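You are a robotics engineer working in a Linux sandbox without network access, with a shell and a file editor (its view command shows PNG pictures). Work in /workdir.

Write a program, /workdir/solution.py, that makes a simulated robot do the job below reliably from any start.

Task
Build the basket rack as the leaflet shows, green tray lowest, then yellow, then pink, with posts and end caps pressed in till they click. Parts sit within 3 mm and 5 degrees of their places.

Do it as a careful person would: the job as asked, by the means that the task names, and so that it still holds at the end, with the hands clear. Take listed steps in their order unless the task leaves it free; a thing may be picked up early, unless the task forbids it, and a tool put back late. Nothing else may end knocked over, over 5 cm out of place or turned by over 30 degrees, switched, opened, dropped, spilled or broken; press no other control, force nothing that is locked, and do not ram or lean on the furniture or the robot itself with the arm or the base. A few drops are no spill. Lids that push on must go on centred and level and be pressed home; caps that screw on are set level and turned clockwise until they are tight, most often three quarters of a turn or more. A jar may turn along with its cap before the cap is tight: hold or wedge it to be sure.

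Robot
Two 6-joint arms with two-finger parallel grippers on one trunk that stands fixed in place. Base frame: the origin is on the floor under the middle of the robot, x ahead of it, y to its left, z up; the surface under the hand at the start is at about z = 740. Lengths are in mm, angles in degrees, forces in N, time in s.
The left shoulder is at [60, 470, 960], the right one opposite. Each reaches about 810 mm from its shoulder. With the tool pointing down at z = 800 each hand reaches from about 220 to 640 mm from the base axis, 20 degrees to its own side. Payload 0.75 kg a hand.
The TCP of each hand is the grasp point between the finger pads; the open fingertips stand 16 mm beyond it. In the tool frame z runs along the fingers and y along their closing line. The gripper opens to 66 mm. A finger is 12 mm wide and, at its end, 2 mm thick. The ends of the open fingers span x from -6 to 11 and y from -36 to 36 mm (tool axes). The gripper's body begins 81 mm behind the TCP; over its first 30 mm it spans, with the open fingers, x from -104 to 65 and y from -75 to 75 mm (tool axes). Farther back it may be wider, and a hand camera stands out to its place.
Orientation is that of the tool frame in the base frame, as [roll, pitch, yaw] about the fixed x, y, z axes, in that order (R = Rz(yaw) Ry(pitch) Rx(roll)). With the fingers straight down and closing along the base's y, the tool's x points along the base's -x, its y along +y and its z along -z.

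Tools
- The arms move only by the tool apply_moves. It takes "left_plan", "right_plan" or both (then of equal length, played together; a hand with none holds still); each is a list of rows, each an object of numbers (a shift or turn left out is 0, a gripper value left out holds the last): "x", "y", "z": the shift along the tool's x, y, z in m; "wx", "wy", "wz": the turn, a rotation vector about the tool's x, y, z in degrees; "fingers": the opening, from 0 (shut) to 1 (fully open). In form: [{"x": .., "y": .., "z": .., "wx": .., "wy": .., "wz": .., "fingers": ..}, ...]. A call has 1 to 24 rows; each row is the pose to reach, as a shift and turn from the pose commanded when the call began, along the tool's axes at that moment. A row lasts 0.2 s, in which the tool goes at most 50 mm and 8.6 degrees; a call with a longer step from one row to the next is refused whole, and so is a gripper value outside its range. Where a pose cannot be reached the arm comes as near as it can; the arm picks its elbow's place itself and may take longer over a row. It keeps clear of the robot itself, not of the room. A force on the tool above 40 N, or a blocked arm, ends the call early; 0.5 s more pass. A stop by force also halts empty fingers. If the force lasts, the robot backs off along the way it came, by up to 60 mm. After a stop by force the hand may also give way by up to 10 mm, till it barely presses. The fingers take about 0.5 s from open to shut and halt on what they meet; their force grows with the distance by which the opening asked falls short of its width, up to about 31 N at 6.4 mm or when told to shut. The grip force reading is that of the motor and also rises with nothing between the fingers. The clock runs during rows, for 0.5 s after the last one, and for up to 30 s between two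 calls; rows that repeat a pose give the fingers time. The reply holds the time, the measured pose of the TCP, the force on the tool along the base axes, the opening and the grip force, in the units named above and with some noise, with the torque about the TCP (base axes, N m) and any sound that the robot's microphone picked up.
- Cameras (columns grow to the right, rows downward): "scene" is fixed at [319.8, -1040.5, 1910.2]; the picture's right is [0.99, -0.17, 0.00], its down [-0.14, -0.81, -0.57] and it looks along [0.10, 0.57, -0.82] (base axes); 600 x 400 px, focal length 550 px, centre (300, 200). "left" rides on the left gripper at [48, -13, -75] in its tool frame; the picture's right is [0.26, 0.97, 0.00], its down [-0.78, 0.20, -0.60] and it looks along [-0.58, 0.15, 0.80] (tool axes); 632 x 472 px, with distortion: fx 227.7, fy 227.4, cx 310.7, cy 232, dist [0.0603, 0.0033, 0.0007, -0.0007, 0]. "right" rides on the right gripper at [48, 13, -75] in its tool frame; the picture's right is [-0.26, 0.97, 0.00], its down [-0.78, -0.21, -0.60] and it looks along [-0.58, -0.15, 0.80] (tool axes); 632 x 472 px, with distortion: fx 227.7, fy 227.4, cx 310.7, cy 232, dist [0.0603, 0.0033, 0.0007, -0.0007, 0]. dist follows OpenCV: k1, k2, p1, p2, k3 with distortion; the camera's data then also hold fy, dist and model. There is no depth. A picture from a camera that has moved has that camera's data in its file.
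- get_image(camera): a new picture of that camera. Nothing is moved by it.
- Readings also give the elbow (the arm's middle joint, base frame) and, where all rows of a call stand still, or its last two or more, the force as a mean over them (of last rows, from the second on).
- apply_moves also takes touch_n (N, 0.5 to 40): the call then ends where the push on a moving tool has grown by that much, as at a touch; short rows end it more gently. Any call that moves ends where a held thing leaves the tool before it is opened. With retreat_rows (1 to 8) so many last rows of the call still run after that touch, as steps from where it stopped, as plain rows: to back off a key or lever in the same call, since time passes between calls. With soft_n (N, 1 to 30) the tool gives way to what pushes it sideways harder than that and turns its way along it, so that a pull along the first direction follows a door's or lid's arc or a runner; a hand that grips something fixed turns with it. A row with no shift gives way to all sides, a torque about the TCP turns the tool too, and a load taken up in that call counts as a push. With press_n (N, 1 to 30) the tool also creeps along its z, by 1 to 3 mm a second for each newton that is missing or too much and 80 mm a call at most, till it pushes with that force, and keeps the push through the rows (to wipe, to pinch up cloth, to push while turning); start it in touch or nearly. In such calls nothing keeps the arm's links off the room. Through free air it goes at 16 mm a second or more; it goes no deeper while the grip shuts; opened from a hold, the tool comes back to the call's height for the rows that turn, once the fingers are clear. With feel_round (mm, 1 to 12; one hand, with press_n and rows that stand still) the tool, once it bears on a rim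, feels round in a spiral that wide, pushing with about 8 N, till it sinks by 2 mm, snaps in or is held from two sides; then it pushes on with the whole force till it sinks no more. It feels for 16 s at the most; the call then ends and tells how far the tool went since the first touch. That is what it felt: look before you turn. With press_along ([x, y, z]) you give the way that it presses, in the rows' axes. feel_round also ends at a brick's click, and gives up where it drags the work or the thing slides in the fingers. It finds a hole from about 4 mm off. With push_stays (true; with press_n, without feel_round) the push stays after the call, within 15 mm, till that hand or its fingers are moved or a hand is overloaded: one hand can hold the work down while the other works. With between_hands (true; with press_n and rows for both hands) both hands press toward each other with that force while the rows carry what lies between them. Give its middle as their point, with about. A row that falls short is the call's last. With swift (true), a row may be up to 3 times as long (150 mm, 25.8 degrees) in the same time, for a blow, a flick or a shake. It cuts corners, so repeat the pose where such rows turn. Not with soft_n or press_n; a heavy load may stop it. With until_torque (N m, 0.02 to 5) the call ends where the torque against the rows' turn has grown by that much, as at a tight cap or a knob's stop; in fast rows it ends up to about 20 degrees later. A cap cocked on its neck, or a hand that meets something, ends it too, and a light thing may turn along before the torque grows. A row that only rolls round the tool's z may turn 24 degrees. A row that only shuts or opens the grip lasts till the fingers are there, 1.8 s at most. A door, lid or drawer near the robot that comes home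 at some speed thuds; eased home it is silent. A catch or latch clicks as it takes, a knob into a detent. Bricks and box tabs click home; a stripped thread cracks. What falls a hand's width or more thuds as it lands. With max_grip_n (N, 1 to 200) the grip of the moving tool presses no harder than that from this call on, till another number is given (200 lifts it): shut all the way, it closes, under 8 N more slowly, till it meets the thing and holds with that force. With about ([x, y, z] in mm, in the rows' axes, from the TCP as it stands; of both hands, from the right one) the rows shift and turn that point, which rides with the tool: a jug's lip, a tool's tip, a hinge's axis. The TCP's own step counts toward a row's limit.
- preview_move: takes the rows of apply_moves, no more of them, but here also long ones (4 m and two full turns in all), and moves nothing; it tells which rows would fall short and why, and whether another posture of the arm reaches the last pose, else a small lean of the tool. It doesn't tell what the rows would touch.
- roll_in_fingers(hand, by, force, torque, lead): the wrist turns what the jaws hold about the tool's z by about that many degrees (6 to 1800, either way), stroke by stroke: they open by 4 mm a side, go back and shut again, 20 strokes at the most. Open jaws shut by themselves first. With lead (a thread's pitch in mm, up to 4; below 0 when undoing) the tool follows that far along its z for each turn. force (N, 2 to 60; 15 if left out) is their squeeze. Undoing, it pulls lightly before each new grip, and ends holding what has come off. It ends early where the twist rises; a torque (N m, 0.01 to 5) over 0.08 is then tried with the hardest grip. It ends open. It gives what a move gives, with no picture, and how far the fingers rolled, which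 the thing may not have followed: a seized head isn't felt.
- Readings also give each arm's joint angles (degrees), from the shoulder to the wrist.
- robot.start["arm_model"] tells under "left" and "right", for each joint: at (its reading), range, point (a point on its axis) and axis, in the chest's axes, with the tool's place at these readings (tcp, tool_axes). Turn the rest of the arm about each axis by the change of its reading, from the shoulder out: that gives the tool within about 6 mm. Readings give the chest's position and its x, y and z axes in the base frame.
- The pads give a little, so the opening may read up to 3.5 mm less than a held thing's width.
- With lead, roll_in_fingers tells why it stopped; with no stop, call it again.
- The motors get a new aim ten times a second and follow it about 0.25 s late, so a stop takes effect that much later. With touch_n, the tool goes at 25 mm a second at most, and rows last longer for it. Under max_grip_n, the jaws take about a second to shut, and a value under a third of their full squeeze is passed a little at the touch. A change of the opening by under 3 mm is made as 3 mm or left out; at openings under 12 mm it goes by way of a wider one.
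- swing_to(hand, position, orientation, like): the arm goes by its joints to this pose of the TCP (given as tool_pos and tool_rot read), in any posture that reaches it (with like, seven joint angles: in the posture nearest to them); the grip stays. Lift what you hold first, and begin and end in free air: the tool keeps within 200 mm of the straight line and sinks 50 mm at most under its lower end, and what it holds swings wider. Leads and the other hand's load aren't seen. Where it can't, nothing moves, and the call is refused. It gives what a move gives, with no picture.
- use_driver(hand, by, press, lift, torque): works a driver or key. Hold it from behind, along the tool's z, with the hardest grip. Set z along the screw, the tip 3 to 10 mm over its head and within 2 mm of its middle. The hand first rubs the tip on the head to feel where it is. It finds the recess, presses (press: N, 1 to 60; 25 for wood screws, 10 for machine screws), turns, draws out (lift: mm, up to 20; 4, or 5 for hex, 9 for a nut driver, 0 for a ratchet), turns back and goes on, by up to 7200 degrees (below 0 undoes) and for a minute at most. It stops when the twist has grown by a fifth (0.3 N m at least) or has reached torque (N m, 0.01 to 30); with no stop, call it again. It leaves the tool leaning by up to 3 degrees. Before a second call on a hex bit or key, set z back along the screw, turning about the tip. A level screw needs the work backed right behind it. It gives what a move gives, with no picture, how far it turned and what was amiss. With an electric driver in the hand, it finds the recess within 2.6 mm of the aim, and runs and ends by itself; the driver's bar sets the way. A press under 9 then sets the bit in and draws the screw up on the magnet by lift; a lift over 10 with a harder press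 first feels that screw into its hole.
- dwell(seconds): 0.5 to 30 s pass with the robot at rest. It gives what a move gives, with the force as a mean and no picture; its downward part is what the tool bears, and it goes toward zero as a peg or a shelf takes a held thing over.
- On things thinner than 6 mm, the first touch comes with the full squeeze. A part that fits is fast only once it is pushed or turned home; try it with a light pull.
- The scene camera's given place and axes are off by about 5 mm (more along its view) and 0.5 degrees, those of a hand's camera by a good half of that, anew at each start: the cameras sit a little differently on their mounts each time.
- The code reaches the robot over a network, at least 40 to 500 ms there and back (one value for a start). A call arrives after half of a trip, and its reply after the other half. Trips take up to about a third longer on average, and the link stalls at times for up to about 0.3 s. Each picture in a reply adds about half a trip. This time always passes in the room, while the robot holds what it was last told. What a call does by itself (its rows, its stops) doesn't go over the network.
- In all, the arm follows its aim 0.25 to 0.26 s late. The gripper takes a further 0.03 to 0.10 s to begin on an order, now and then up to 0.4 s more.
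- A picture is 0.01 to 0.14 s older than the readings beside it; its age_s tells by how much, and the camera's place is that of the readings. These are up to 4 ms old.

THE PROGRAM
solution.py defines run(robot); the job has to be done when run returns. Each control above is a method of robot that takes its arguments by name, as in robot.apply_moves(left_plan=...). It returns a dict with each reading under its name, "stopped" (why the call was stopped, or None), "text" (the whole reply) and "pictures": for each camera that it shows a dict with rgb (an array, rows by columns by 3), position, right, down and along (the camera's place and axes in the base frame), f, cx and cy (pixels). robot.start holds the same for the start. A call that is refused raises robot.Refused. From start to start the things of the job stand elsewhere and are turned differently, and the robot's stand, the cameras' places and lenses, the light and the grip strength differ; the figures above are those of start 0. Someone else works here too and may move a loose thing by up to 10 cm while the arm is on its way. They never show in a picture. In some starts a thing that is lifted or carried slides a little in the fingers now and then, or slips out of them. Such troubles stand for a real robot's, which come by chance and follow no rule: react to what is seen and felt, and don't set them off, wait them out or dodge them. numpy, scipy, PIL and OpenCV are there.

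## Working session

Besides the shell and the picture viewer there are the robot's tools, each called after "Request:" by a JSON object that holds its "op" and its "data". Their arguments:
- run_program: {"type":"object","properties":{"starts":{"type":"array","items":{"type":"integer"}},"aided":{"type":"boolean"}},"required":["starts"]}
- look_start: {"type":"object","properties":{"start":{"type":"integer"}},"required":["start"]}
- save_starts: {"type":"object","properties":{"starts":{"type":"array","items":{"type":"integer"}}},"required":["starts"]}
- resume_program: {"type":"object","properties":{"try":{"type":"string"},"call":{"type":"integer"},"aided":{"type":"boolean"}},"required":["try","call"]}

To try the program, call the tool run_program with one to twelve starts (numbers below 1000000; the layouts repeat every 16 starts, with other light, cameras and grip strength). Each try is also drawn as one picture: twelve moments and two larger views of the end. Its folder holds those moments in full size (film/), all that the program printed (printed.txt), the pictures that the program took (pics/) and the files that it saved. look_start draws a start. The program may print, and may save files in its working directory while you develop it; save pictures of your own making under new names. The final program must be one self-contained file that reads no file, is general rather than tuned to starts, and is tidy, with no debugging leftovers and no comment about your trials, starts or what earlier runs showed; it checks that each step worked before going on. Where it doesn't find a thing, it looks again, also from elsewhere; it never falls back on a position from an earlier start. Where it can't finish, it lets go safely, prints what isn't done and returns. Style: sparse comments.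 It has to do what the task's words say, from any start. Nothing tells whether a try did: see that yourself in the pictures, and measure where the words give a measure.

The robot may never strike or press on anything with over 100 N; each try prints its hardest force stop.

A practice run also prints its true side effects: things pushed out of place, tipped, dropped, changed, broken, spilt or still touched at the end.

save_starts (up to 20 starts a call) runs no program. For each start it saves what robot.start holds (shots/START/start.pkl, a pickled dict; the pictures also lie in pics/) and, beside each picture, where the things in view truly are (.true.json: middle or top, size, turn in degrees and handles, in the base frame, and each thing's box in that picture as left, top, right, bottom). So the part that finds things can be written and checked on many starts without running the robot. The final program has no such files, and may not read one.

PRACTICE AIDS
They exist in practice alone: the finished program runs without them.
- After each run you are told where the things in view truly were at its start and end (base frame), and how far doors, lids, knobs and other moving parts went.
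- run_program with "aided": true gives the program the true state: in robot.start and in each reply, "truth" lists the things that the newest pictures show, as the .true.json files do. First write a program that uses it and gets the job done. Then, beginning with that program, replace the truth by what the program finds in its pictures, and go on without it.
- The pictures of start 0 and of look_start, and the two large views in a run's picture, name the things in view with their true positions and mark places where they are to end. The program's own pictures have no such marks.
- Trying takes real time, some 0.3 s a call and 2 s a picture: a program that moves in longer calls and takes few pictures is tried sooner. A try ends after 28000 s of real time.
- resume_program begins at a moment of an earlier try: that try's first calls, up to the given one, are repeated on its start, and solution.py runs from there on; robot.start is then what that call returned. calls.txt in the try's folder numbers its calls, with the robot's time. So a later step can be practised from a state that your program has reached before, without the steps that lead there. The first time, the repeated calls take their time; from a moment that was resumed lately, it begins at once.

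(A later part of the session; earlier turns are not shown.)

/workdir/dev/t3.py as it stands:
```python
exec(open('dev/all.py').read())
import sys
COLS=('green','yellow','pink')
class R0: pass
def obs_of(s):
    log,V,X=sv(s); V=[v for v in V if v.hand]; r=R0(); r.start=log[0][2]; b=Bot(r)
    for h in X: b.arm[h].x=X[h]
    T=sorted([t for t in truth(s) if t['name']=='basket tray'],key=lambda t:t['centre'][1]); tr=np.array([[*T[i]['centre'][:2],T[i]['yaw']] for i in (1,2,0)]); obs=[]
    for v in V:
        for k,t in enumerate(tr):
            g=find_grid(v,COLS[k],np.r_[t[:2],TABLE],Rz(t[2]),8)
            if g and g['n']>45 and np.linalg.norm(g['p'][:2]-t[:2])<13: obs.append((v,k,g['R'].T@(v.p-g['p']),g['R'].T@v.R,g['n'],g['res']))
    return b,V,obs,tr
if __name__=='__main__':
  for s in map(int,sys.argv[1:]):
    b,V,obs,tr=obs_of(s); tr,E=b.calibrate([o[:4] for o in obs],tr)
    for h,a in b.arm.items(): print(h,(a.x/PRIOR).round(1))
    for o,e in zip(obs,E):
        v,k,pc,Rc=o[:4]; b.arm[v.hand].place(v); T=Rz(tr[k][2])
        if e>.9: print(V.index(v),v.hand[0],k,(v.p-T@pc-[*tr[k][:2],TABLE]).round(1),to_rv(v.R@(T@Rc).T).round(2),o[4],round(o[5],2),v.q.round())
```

```bash
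cd /workdir/dev; cat plan.py cal0.py all.py t2.py t4.py
```

```text
def block(lo,hi,step):
    G=np.stack(np.meshgrid(*[np.linspace(a,b,int((b-a)/step)+2) for a,b in zip(lo,hi)]),-1).reshape(-1,3)
    return G[((G==lo)|(G==hi)).any(1)]
def finger_points():
    Z=[17.5,14,10,6,2,-3,-9,-16,-24,-33,-44,-55]; at=[-55,-40,-20,0,17.5]; P=[]
    for z in Z:
        x0,x1,t=(np.interp(z,at,f) for f in ([-28,-22,-14,-6.5,-1.5],[27,23,17,11,7.5],[26,23,18,10,2]))
        P+=[[x,y,z] for x in np.linspace(x0,x1,3 if z<8 else 2) for y in (0,t)]
    return np.array(P)
JAW=finger_points(); TIPS=np.array([[-1.5,0,17.5],[7.5,0,17.5]])
def tube(r,zs,n=10): return np.array([[r*np.cos(t),r*np.sin(t),z] for z in zs for t in np.arange(n)*2*np.pi/n])
BODY={h:np.vstack([block([-27,-75,-100],[20,75,-73],18),block([-20,-50,-73],[20,50,-58],20),block([30,0,-98],[66,26,-72],16)*[1,s,1],
                   block([-110,-21,-135],[-45,21,-83],20),tube(38,range(-120,-250,-20))]) for h,s in (('right',1),('left',-1))}
def jaws(w): J=JAW+[0,w/2,0]; return np.vstack([J,J*[1,-1,1]])
TRAY=[([0,0,4.5],[122,72,4.5])]+[b for s in (-1,1) for b in (([0,80*s,13],[90,8,13]),([131*s,0,22],[9,88,22]),([114*s,76,22],[26,12,22]),([114*s,-76,22],[26,12,22]))]
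TRAY_SKIN=np.vstack([block([-140,-88,0],[140,88,0.1],20)[::2],block([-140,-88,26],[140,88,26.1],20)[::2]])
TRAY_SKIN=np.array([[u,v,z] for z in (0,22,44) for u in np.linspace(-140,140,21) for v in np.linspace(-88,88,13) if z==0 or abs(u)==140 or abs(v)==88])
SOCKETS=np.array([[u,v,44] for u in (-126.2,126.2) for v in (-73.9,73.9)]); TIER=112.; SPIGOT=7.25
def frame(a): e=basis(a); return np.column_stack([e[0],e[1],a])
def slab(p,R,c,half,give=0): return p+R@c,R,half,False,give
def rod(c,a,r,long,give=0): return c,frame(a),[r,1e3,long/2],True,give
def solid_of(part,give=0):
    return rod(part.c,part.a,10.5 if part.kind=='post' else 11,part.long,give)
def skin_of(kind,o,a): return o+tube(10.5,np.linspace(0,85,8) if kind=='post' else (0,10,20),6)@frame(a).T
class Room:
    """Boxes and cylinders that the hand has to keep clear of."""
    def __init__(s,solids): s.c,s.R,s.half,s.round,s.give=[np.array(t) for t in zip(*solids)]; s.size=np.abs(s.R*np.where(s.half>500,s.half[:,:1],s.half)[:,None]).sum(2)
    def gap(s,P,most=20):
        k=((s.c+s.size+most>P.min(0))&(s.c-s.size-most<P.max(0))).all(1)
        if not k.any(): return most
        q=np.abs((P-s.c[k,None])@s.R[k]); r=s.round[k]; q[r,:,0]=np.hypot(q[r,:,0],q[r,:,1]); q-=s.half[k,None]
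        d=np.sqrt((np.maximum(q,0)**2).sum(2))+np.minimum(q.max(2),0)
        return min(most,(d.min(1)+s.give[k]).min())
    def hand(s,h,p,R,w,load=None,fingers=True):
        """Least clearance of the hand and its load; the body needs 5 mm more than the fingers."""
        B=BODY[h]@R.T+p; g=min(s.gap(B,25),B[:,2].min()-TABLE)-5
        if fingers and g>-5: g=min(g,s.gap(jaws(w)@R.T+p))
        if load is not None and g>-5: g=min(g,s.gap(load@R.T+p))
        return g
def squeeze(gap): return np.inf if gap<-1.5 else .05*max(0,8-gap)**2
def hold_R(a,r,lean,flip):
    """Tool axes for a round part with axis a, gripped from the side opposite r; lean 0 is from its top."""
    c,s=np.cos(np.radians(lean)),np.sin(np.radians(lean)); z=r*s-a*c; x=(a*s+r*c)*(1 if flip else -1)
    return np.array([x,[z[1]*x[2]-z[2]*x[1],z[2]*x[0]-z[0]*x[2],z[0]*x[1]-z[1]*x[0]],z]).T
def grip_pose(part,g):
    r=unit(g['r']-part.a*(g['r']@part.a)); R=hold_R(part.a,r,g['lean'],g['flip']); at=part.o+g['along']*part.a
    if part.kind=='cap' and part.a[2]>-.7: p=at+r-R@TIPS[(TIPS@R.T@part.a).argmin()]
    elif abs(part.a[2])>.7 and part.kind=='post': p=at-R@[3,0,3]
    else:
        p=at-R@[3,0,8]; p=p+r*(g['deep']-((p+TIPS@R.T-at)@r).max())
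    return p+R[:,1]*g.get('aside',0),R
def grip_styles(part):
    """Ways to hold a part, each with the variants that clutter may call for."""
    if abs(part.a[2])>.7:
        down=part.a[2]<0; along=(68 if part.kind=='post' else 8.75) if not down else (17 if part.kind=='post' else 11)
        for lean in ((130,140) if down else (25,35,45,55,62)):
            for flip in (0,1):
                for az in range(0,360,15):
                    yield abs(lean-45)/20*(not down)+2*flip,dict(r=Rz(az)[:,0],lean=lean,flip=flip,along=along,deep=6,rise=False),[(0,34,0),(.5,27,0)]
        return
    for lean in (50,60,68,90,112):
        for flip in (0,1):
            for side,deep in ((0,8.5),(0,5.5),(10,6.5),(-10,6.5),(18,4.7),(-18,4.7)):
                for along in ((58,44,70,30) if part.kind=='post' else (8.5,)):
                    cost=2*flip+abs(lean-57)/25+(8.5-deep)*.3+abs(side)/25+abs(along-58)/15*(part.kind=='post')
                    yield cost,dict(r=rv(side*part.a)@-UP,lean=lean,flip=flip,along=along,deep=deep,rise=True),[(0,34,0),(.4,26,0),(1,26,3),(1,26,-3)]
def way_in(g,p,R):
    """Where the hand looks from, and where it starts its last approach."""
    back=-unit(g['r']) if g['rise'] else -R[:,2]
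    return p+back*38+UP*(25 if g['rise'] else 35)-unit(R[:,2]*[1,1,0]+1e-9)*15,p+back*38
def try_grip(arm,room,part,g,variants):
    p,R=grip_pose(part,g); look,pre=way_in(g,p,R); Q=[arm.solve(t,R) for t in (p,pre,look,p+UP*45)]
    if any(q is None for q in Q) or np.ptp(Q,axis=0).max()>45: return None
    best=None
    for extra,w,aside in variants:
        if best and extra>=best[0]: break
        t=p+R[:,1]*aside
        if part.kind=='post' or abs(part.a[2])<.7:
            if (jaws(w)@R[2]).min()+t[2]<part.c[2]-9.6 and g['rise']: continue
        gap=room.hand(arm.h,t,R,w)
        for s in (t+(pre-p)*.3,pre,look):
            if gap>-1.5: gap=min(gap,room.hand(arm.h,s,R,w))
        cost=extra+squeeze(gap)
        if cost<(best[0] if best else np.inf): best=cost,dict(g,w=w,aside=aside,gap=gap,q=Q[2])
    return best and (best[0]+max(map(strain,Q[:2])),best[1])
def held_as(part,g):
    p,R=grip_pose(part,dict(g,aside=0)); return Part(part.kind,R.T@(part.o-p),R.T@part.a)
def turns(held,a):
    """Tool axes that point a held part along a, all the way round it."""
    R=frame(a)@frame(held.a).T
    return [rv(a*t)@R for t in range(0,360,10)]
def seat_way(held,H,R):
    p=H-R@held.o; back=unit(R[:,2]*[1,1,0]+1e-9)
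    return p-UP*SPIGOT,p+UP*14,p+UP*45-back*55,p-R[:,2]*38+UP*8
def plan_seat(arm,room,held,H,limit=np.inf):
    out=[]
    for R in turns(held,UP):
        way=seat_way(held,H,R); q=arm.solve(way[0],R)
        if q is None: continue
        Q=[q]+[arm.solve(p,R) for p in way[1:]]
        if any(t is None for t in Q) or np.ptp(Q,axis=0).max()>60: continue
        out.append((strain(q)+strain(Q[1])*.5+strain(Q[2])*.3,len(out),R,way,Q[2]))
    best=limit,None,None
    for cost,_,R,way,q in sorted(out):
        if cost>=best[0]: break
        gap=room.hand(arm.h,way[0],R,32,fingers=held.kind=='post')
        for p in way[2:]:
            if gap>-1.5: gap=min(gap,room.hand(arm.h,p,R,32))
        if cost+squeeze(gap-3)<best[0]: best=cost+squeeze(gap-3),R,q
    return best
def rim_grip(side,lean,flip):
    """Tool pose in a tray's frame. On a short rim the tilted fingers lock against the wall; a long rim is only pinched."""
    tilt,deep,edge=(10,12,[0,-82.5,24]) if side%180 else (TILT,DEEP,[0,-134.7,44.2])
    T=Rz(side+90); X=rv([tilt,0,0]); R=X@toolR(180 if lean>0 else 0,abs(lean),180*flip); t=-X[:,2]
    p=edge-R@[3,0,0]; p=p+R[:,2]*(deep-((p+TIPS@R.T-edge)@t).max())/(R[:,2]@t)
    return T@p,T@R
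TILT,DEEP=30,30

COLS=('green','yellow','pink')
PARK={'left':([300,380,1050],toolR(0,0)),'right':([300,-600,1050],toolR(0,0))}
TOUR={'right':[([420,-620,950],toolR(0,-22)),([420,-470,950],toolR(10,-22)),([500,-400,930],toolR(-25,-8)),([410,-310,940],toolR(0,-22)),([390,-170,930],toolR(20,-18)),
               ([490,-230,930],toolR(45,0)),([530,-170,930],toolR(5,28)),([540,-270,930],toolR(85,30)),([560,-200,930],toolR(45,40,150)),([530,-40,930],toolR(50,40,150)),([480,0,930],toolR(55,20))],
      'left':[([410,260,950],toolR(0,-22)),([380,120,930],toolR(-15,-18)),([490,190,930],toolR(15,-3)),([540,250,930],toolR(-85,30)),([490,30,930],toolR(-45,15)),
              ([560,160,930],toolR(-45,40,-150)),([470,-60,920],toolR(-55,38,-150)),([420,0,920],toolR(-45,18))]}
def tour(b,trays):
    obs=[]
    for h in ('right','left'):
        a=b.arm[h]
        for p,R in TOUR[h]:
            Q=a.rough(np.array(p,float),R)
            if not Q: print('no way',h,p); continue
            a.swing(Q[0]); v=a.look()
            for k,col in enumerate(COLS):
                t=trays[k]; g=find_grid(v,col,np.array([t[0],t[1],TABLE]),Rz(t[2]))
                if g and g['n']>45 and g['margin']>4: obs.append((v,k,g['R'].T@(v.p-g['p']),g['R'].T@v.R))
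        a.swing(ik(h,*PARK[h]))
    t0=time.time(); trays,E=b.calibrate(obs,trays); print('cal',time.time()-t0,trays.round(1).tolist(),' '.join(f'{o[0].hand[0]}{o[1]}:{e:.1f}' for o,e in zip(obs,E)))
    for v in b.views:
        if v.hand: b.arm[v.hand].place(v)
    return trays
def true_trays(robot):
    T=robot.start['truth']; T=T['things'] if isinstance(T,dict) else T
    T=sorted([t for t in T if t['name']=='basket tray'],key=lambda t:t['centre'][1])
    return np.array([[*T[i]['centre'][:2],T[i]['yaw']] for i in (1,2,0)])
for _f in ('base','kin','vis','grid','core'): exec(open(f'/workdir/dev/{_f}.py').read())
import sys; sys.path.insert(0,'/workdir/dev'); from mont import mont
np.set_printoptions(precision=2,suppress=True,linewidth=170)
def load(run):
    import glob
    log,vs,X=pickle.load(open(glob.glob(f'/workdir/runs/{run}*/log.pkl')[0],'rb'))[:3]
    V=[]
    for d in vs:
        v=View.__new__(View); v.__dict__.update(d); v.rgb=cv2.imdecode(v.rgb,1); V.append(v)
    return log,V,X
exec(open('/workdir/dev/rev.py').read()); exec(open('/workdir/dev/find.py').read())
def overlay(v,data,k=4,pad=15,gain=1.5):
    u,n,d,w=data; lo=np.maximum(u.min(0)-pad,0).astype(int); hi=np.minimum(u.max(0)+pad,[v.w,v.h]).astype(int)
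    im=cv2.resize(np.clip(v.rgb[lo[1]:hi[1],lo[0]:hi[0]]*gain,0,255).astype(np.uint8),None,fx=k,fy=k,interpolation=cv2.INTER_CUBIC)
    for a,b,c,e in zip(u,n,d,w):
        p=(a-lo+.5)*k-.5; cv2.circle(im,tuple(np.round(p).astype(int).tolist()),1,(0,0,255),-1)
        if e>0: p=(a+b*c-lo+.5)*k-.5; cv2.circle(im,tuple(np.round(p).astype(int).tolist()),1,(255,0,0) if abs(c)>.8 else (0,255,0),-1)
    return im
def sv(s): return load(('012' if s<8 else '013')+f'_start{s}/.'[:-2]) if s!=1 else load('012_start1')
def truth(s):
    import json,glob
    T={}
    for n,kw,r in sv(s)[0]:
        t=r.get('truth') or []
        for x in (t['things'] if isinstance(t,dict) else t): T[x['name'],tuple(np.round(x['centre']))]=x
    return list(T.values())
def prep(s):
    log,V,X=sv(s); V=[v for v in V if v.hand]
    for h in ('left','right'):
        w=wood_tone([v for v in V if v.hand==h])
        for v in V:
            if v.hand==h: v.kinds=kinds(v,w)
    return V
def show(M): return np.ascontiguousarray((np.clip(M,0,1)*255).astype(np.uint8)[::-1,::-1])
exec(open('dev/all.py').read())
import sys
COLS=('green','yellow','pink')
class R0: pass
for s in map(int,sys.argv[1:]):
    V=prep(s); r=R0(); r.start=sv(s)[0][0][2]; b=Bot(r); t0=time.time()
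    for v in V: b.arm[v.hand].place(v)
    trays=np.array([rough_tray(V,c)[1] for c in COLS]); first=trays.copy()
    for sure in (40,8):
        obs=[]
        for v in V:
            for k,t in enumerate(trays):
                if np.hypot(*(v.p[:2]-t[:2]))>420: continue
                g=find_grid(v,COLS[k],np.r_[t[:2],TABLE],Rz(t[2]),sure)
                if g and g['n']>45 and g['margin']>(4 if sure>10 else 1.5): obs.append((v,k,g['R'].T@(v.p-g['p']),g['R'].T@v.R))
        trays,E=b.calibrate(obs,trays)
        for v in V: b.arm[v.hand].place(v)
        print(s,len(E),np.sort(E)[-4:].round(1),end=' ')
    T=[t for t in truth(s) if t['name'] in ('rack post','end cap')]; ed,lf,ho=furniture(V)
    u,w=local(lf,MAPX,MAPY); free=(MAPX>ed[0])&(MAPY>ed[1])&(MAPY<ed[2])&~((u>-10)&(abs(w)<300))&(MAPX<900)
    P=find_parts(V,free); C=np.array([t['centre'] for t in T]); out=[]; used=set()
    D=[(p.c-C)[np.linalg.norm(p.c-C,axis=1).argmin()] for p in P]; off=np.median(D,0)*[1,1,0]
    for p in P:
        k=np.linalg.norm(p.c-off-C,axis=1).argmin(); e=p.c-off-C[k]; ok=np.linalg.norm(e)<9 and (T[k]['name'][-3:]==p.kind[-3:])
        if ok: used.add(k)
        if not ok or p.good<.6 or getattr(p,'m',1)<.06: out.append(('' if ok else '!!')+f'{p}{p.s:.2f} {getattr(p,"m",1):.2f}')
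    print(round(time.time()-t0,1),off.round(),np.array(ho).ravel().astype(int),*out[:4],'MISS',len(T)-len(used))
__name__='x'
exec(open('dev/t3.py').read().replace("log,V,X=sv(s); V=[v for v in V if v.hand]","log,V,X=sv(s); V=prep(s)"))
for s in range(int(sys.argv[1]),int(sys.argv[2])):
    b,V,obs,tr=obs_of(s); tr,E=b.calibrate([o[:4] for o in obs],tr)
    for v in V: b.arm[v.hand].place(v)
    out=[]; M=[]
    for k,t in enumerate(tr):
        for v in V:
            g=find_grid(v,COLS[k],np.r_[t[:2]+[12,-15],TABLE],Rz(t[2]),40)
            if g and g['n']>30:
                e=np.linalg.norm(g['p']-[*t[:2],TABLE])
                if e>6: out.append((V.index(v),k,round(e),g['n'],round(g['margin'],1)))
                else: M.append(g['margin'])
    print(s,len(M),np.percentile(M,[5,25,50]).round(),out)
```

```bash
cd /workdir/dev; cat x1.py x2.py; cat e12.py; ls ../runs; ls ../v | head -50
```

```text
RING=([(0,0),(0,8.85),(.02,8.85),(.02,0)],)
def hold_R(a,r,lean,flip=False):
    c,s=np.cos(np.radians(lean)),np.sin(np.radians(lean)); z=-a*c+r*s; x=(-a*s-r*c)*(-1 if flip else 1)
    return np.column_stack([x,np.cross(z,x),z])
def hidden(v,u,shape,o,a,pad=2):
    X,_=outline(shape,o,a,v.p); h=cv2.convexHull(v.proj(X).astype(np.float32))
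    return np.array([cv2.pointPolygonTest(h,(float(x),float(y)),True)>-pad for x,y in u])
def goto(a,p,R):
    Q=a.rough(p,R); q=min(Q,key=lambda q:np.abs(q-a.q).sum()+3*abs(q[3])); a.swing(q)
def insert(b,a,held,shape,t,col,uv,R,back=60):
    tp,tR=np.array([t[0],t[1],740.]),Rz(t[2]); H=tp+tR@[*uv,44]; st={}
    def see(tag,ring=True):
        nonlocal tp,tR,H
        v=a.look(); f=fit_round(shape,held[0],held[1],[(v,*a.eye())],pivot=60 if shape is POST else 11,sig=(1.5,1.5,1.5),tilt=2,bias=.15); held[:]=f['o'],f['a']
        p,Rt=v.tool; g=find_grid(v,col,tp,tR,10); r=None
        if g and g['n']>40 and g['margin']>4: tp,tR=g['p'],g['R']; H=tp+tR@[*uv,44]
        if ring:
            r=fit_round(RING,H,UP,[(v,v.p,v.R)],sig=(2,2,.4),tilt=.01,reach=(6,4,3,2),keep=lambda v,u,X:~hidden(v,u,shape,p+Rt@held[0],Rt@held[1]))
            d=r['o']-H
            if r['good']>.4 and r['n']>12: H=r['o']
        e=p+Rt@held[0]-H
        print(tag,'e',e,'tilt',np.degrees(Rt@held[1])[:2],'held',held[0],round(f['good'],2),'grid',g and (g['n'],round(g['margin'])),'ring',r and (d,round(r['good'],2),r['n']),'F',a.force); return e
    def aim(dz):
        ax=R@held[1]; Rn=rv(np.degrees(np.cross(ax,UP)))@R
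        return H+[0,0,dz]-Rn@held[0],Rn
    p,Rn=aim(90); bk=-unit(R[:,2]*[1,1,0])*back
    goto(a,p+bk,Rn); a.line(p+bk-[0,0,30],Rn); see('far',False)
    a.line(*aim(35),step=15); a.line(*aim(12),step=8); see('12')
    a.servo(*aim(3),tol=.7); e=see('3')
    if np.hypot(*e[:2])>.8: a.servo(*aim(2.5),tol=.6); see('2.5')
    p,Rn=aim(-5.5); a.line(p,Rn,step=2); e=see('in',False)
    return see,e,H
def press(b,a,top=30,limit=6):
    q0=a.qc.copy(); J=jac(a.h,a.q); p0=a.pose()[0]; n=b.snaps
    for F in range(3,top,3):
        dq=np.degrees(J.T@[0,0,-F,0,0,0]/STIFF)
        a.send([q0+dq]*2); d=a.pose()[0]-p0; print(' ',F,d,a.force,a.width)
        if np.linalg.norm(d)>limit or b.snaps>n: break
    a.send([q0+dq*.5,q0,q0]); print('  eased',a.pose()[0]-p0,a.force); return b.snaps>n
TIPS=np.array([[x,0,17.5] for x in (-1.5,7.5)])
def pick(b,a,shape,o,ax,r,lean,g,floor):
    piv=60 if shape is POST else 11
    def pose():
        R=hold_R(ax,unit(r-ax*(r@ax)),lean)
        if shape is CAP:
            c=TIPS[(TIPS@R[2]).argmin()]; return o+g*ax-R@c,R
        p=o+g*ax-R@[3,0,3]; low=(p[2]+TIPS@R[2]).min()
        return p+R[:,2]*max(0,floor-low)/R[2,2],R
    P,R=pose(); goto(a,P-R[:,2]*70+[0,0,40],R); a.grip(40); v1=a.look()
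    a.servo(P-R[:,2]*35,R,tol=2); v2=a.look()
    f=fit_round(shape,o,ax,[(v,v.p,v.R) for v in (v1,v2)],pivot=piv,sig=(3,3,1),tilt=3,reach=(12,8,5,3,2)); print('part',f['o'],f['a'].round(3).tolist(),f['good'],f['o']-o)
    o,ax=f['o'],f['a']; P,R=pose()
    print('servo',a.servo(P,R)); a.grip(0); p,Rt=a.pose(); held=[Rt.T@(o-p),Rt.T@ax]; print('held',held,a.width)
    a.line(P+[0,0,110],R); return held
def top_press(b,a,T,R):
    c=TIPS[(TIPS@R[2]).argmin()]; P=T-R@c
    a.grip(0); a.servo(P+[0,0,15],R,tol=1.5); a.servo(P+[0,0,3],R,tol=.8); a.look(); print('F0',a.force)
    for dz in (0,-3,-6): a.line(P+[0,0,dz],R,step=2); print(' down',dz,a.pose()[0]-P,a.force)
    a.look(); ok=press(b,a,36,8); a.look(); a.line(P+[0,0,40],R); a.look()
def rim_grip(side,tilt,lean,depth):
    e=np.array([0,-139.5,41.5])
    c,s=np.cos(np.radians(tilt)),np.sin(np.radians(tilt)); n=np.array([0,-c,-s]); t=np.array([0,s,-c])
    R=rv([tilt,0,0])@toolR(180,-lean,180) if lean<0 else rv([tilt,0,0])@toolR(180,lean)
    R=rv([tilt,0,0])@toolR(180 if lean>0 else 0,abs(lean))
    c=TIPS[(TIPS@(R.T@t)).argmax()]
    T=Rz(side+90); mid=e-5.5*n
    p=mid-R@[3,0,0]; p=p+R[:,2]*(depth-(p+R@c-mid)@t)/(R[:,2]@t)
    return T@p,T@R,T@mid
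def run(robot):
    np.set_printoptions(precision=1,suppress=True,linewidth=190)
    b=Bot(robot); a=b.arm['right']; l=b.arm['left']
    for h in CALX: b.arm[h].x=np.array(CALX[h])
    a.wood=np.array([.27,.36,4.7],np.float32)
    tp,tR=np.array([575.3,-476.6,740]),Rz(-90.1)
    global TILT,DEEP
    try:
        for TILT,DEEP,lean in ((30,30,20),(30,34,35),(36,27,20)):
            pg,Rg=min((rim_grip(0,s*lean,0) for s in (1,-1)),key=lambda g:-(tR@g[1])[0,2])
            R=tR@Rg; P=tp+tR@pg; q=a.solve(P-R[:,2]*45+UP*40,R); print(TILT,DEEP,lean,q)
            a.send([q-a.sag(q)[0]]*2,30/66); a.servo(P-45*R[:,2],R,tol=2); v=a.look(); g=find_grid(v,'pink',tp,tR,8); tp,tR=g['p'],g['R']
            R=tR@Rg; P=tp+tR@pg; a.servo(P,R,tol=1)
            hold=[Rg.T@-pg,Rg.T]
            def see(tag):
                v=a.look(); p,Rt=v.tool; best=None; piv=np.array([134.7,0,44])
                for d in (0,8,16):
                    Re=Rt@hold[1]@rv([0,-d,0]); pe=p+Rt@hold[0]+Rt@hold[1]@piv-Re@piv; g=find_grid(v,'pink',pe,Re,4,piv)
                    if g and (best is None or g['n']>best['n']): best=g
                g=best
                if not g: print(tag,None); return
                hold[:]=Rt.T@(g['p']-p),Rt.T@g['R']
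                print(' ',tag,'tcp',g['R'].T@(p-g['p'])-pg,'rot',to_rv(Rg@Rt.T@g['R']),'w',g['p'],to_rpy(g['R']),g['n'],round(g['margin']),a.width); return g
            def want(dz): Rn=Rz(to_rpy(tR)[2])@hold[1].T; return tp+[0,0,dz]-Rn@hold[0],Rn
            see('open'); a.grip(0); see('shut')
            p0,R0=a.pose(); a.line(p0+[0,0,90],R0,step=8); see('up')
            a.line(*want(80),step=10); see('level')
            p1,R1=a.pose(); a.line(p1+[0,30,40],R1,step=25); a.line(p1,R1,step=25); b.call('dwell',seconds=15); see('shaken')
            a.line(*want(12),step=8); a.line(*want(0),step=4); see('down'); a.grip(30); g=see('let go')
            p1,R1=a.pose(); a.line(p1-45*R1[:,2],R1,step=8); v=a.look(); g=find_grid(v,'pink',tp,tR,10); tp,tR=g['p'],g['R']; print('  after',tp,to_rpy(tR))
            a.line(a.pose()[0]+[0,0,60])
    finally: b.save()
def run(robot):
    np.set_printoptions(precision=1,suppress=True,linewidth=190)
    b=Bot(robot); a=b.arm['right']; l=b.arm['left']
    for h in CALX: b.arm[h].x=np.array(CALX[h])
    T=[[576.0,-161.1,-90.1],[590.2,182.4,-81.3],[575.3,-476.6,-90.1]]; off=np.array([3.5,-1.5,0])
    try:
        held=pick(b,a,CAP,np.array([393,-447,740.])+off,UP,Rz(-20)[:,0],40,8.75,741.5)
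        R=toolR(-10,40); see,e,H=insert(b,a,held,CAP,T[2],'pink',(126.2,73.9),R)
        press(b,a); see('pressed',False); a.grip(34); a.line(a.pose()[0]+[-20,0,50]); a.look()
        ax=Rz(-138+180)[:,0]; c=np.array([406,-545,750.5])+off
        goto(a,c+[-20,0,170],toolR(0,-22)); v=a.look()
        fs=[fit_round(POST,c-s*ax*42.5,s*ax,[(v,v.p,v.R)],pivot=42,sig=(4,4,.5),tilt=4,reach=(12,8,5,3,2)) for s in (1,-1)]; print([(f['o'],f['a'],f['good']) for f in fs])
        f=max(fs,key=lambda f:f['good'])
        held=pick(b,a,POST,f['o'],f['a'],-UP,60,58,741.5)
        R=toolR(35,60); see,e,H=insert(b,a,held,POST,T[0],'green',(126.2,73.9),R)
        press(b,a,7); e=see('pressed',False); a.grip(34); a.line(a.pose()[0]+[-30,-20,45]); v=a.look()
        f=fit_round(POST,H-[0,0,6],UP,[(v,v.p,v.R)],pivot=0,sig=(1,1,1),tilt=3,keep=lambda v,u,X:X[:,2]>H[2]+2); print('free post',f['o']-H,f['a'].round(3).tolist(),f['good'])
        top_press(b,a,f['o']+85.1*f['a'],toolR(35,45))
        a.line(a.pose()[0]+[0,0,60])
    finally: b.save()
002_start0
003_start0
004_start0
005_start0
005_start12
005_start4
006_start0
007_start0
008_start0
009_start0
010_start0
011_start0
012_start0
012_start1
012_start2
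012_start3
012_start4
012_start5
012_start6
012_start7
013_start10
013_start11
013_start12
013_start13
013_start14
013_start15
013_start8
013_start9
014_start0
015_start0
a.png
b.png
scenes0.png
scenes1.png
scenes2.png
scenes3.png
```

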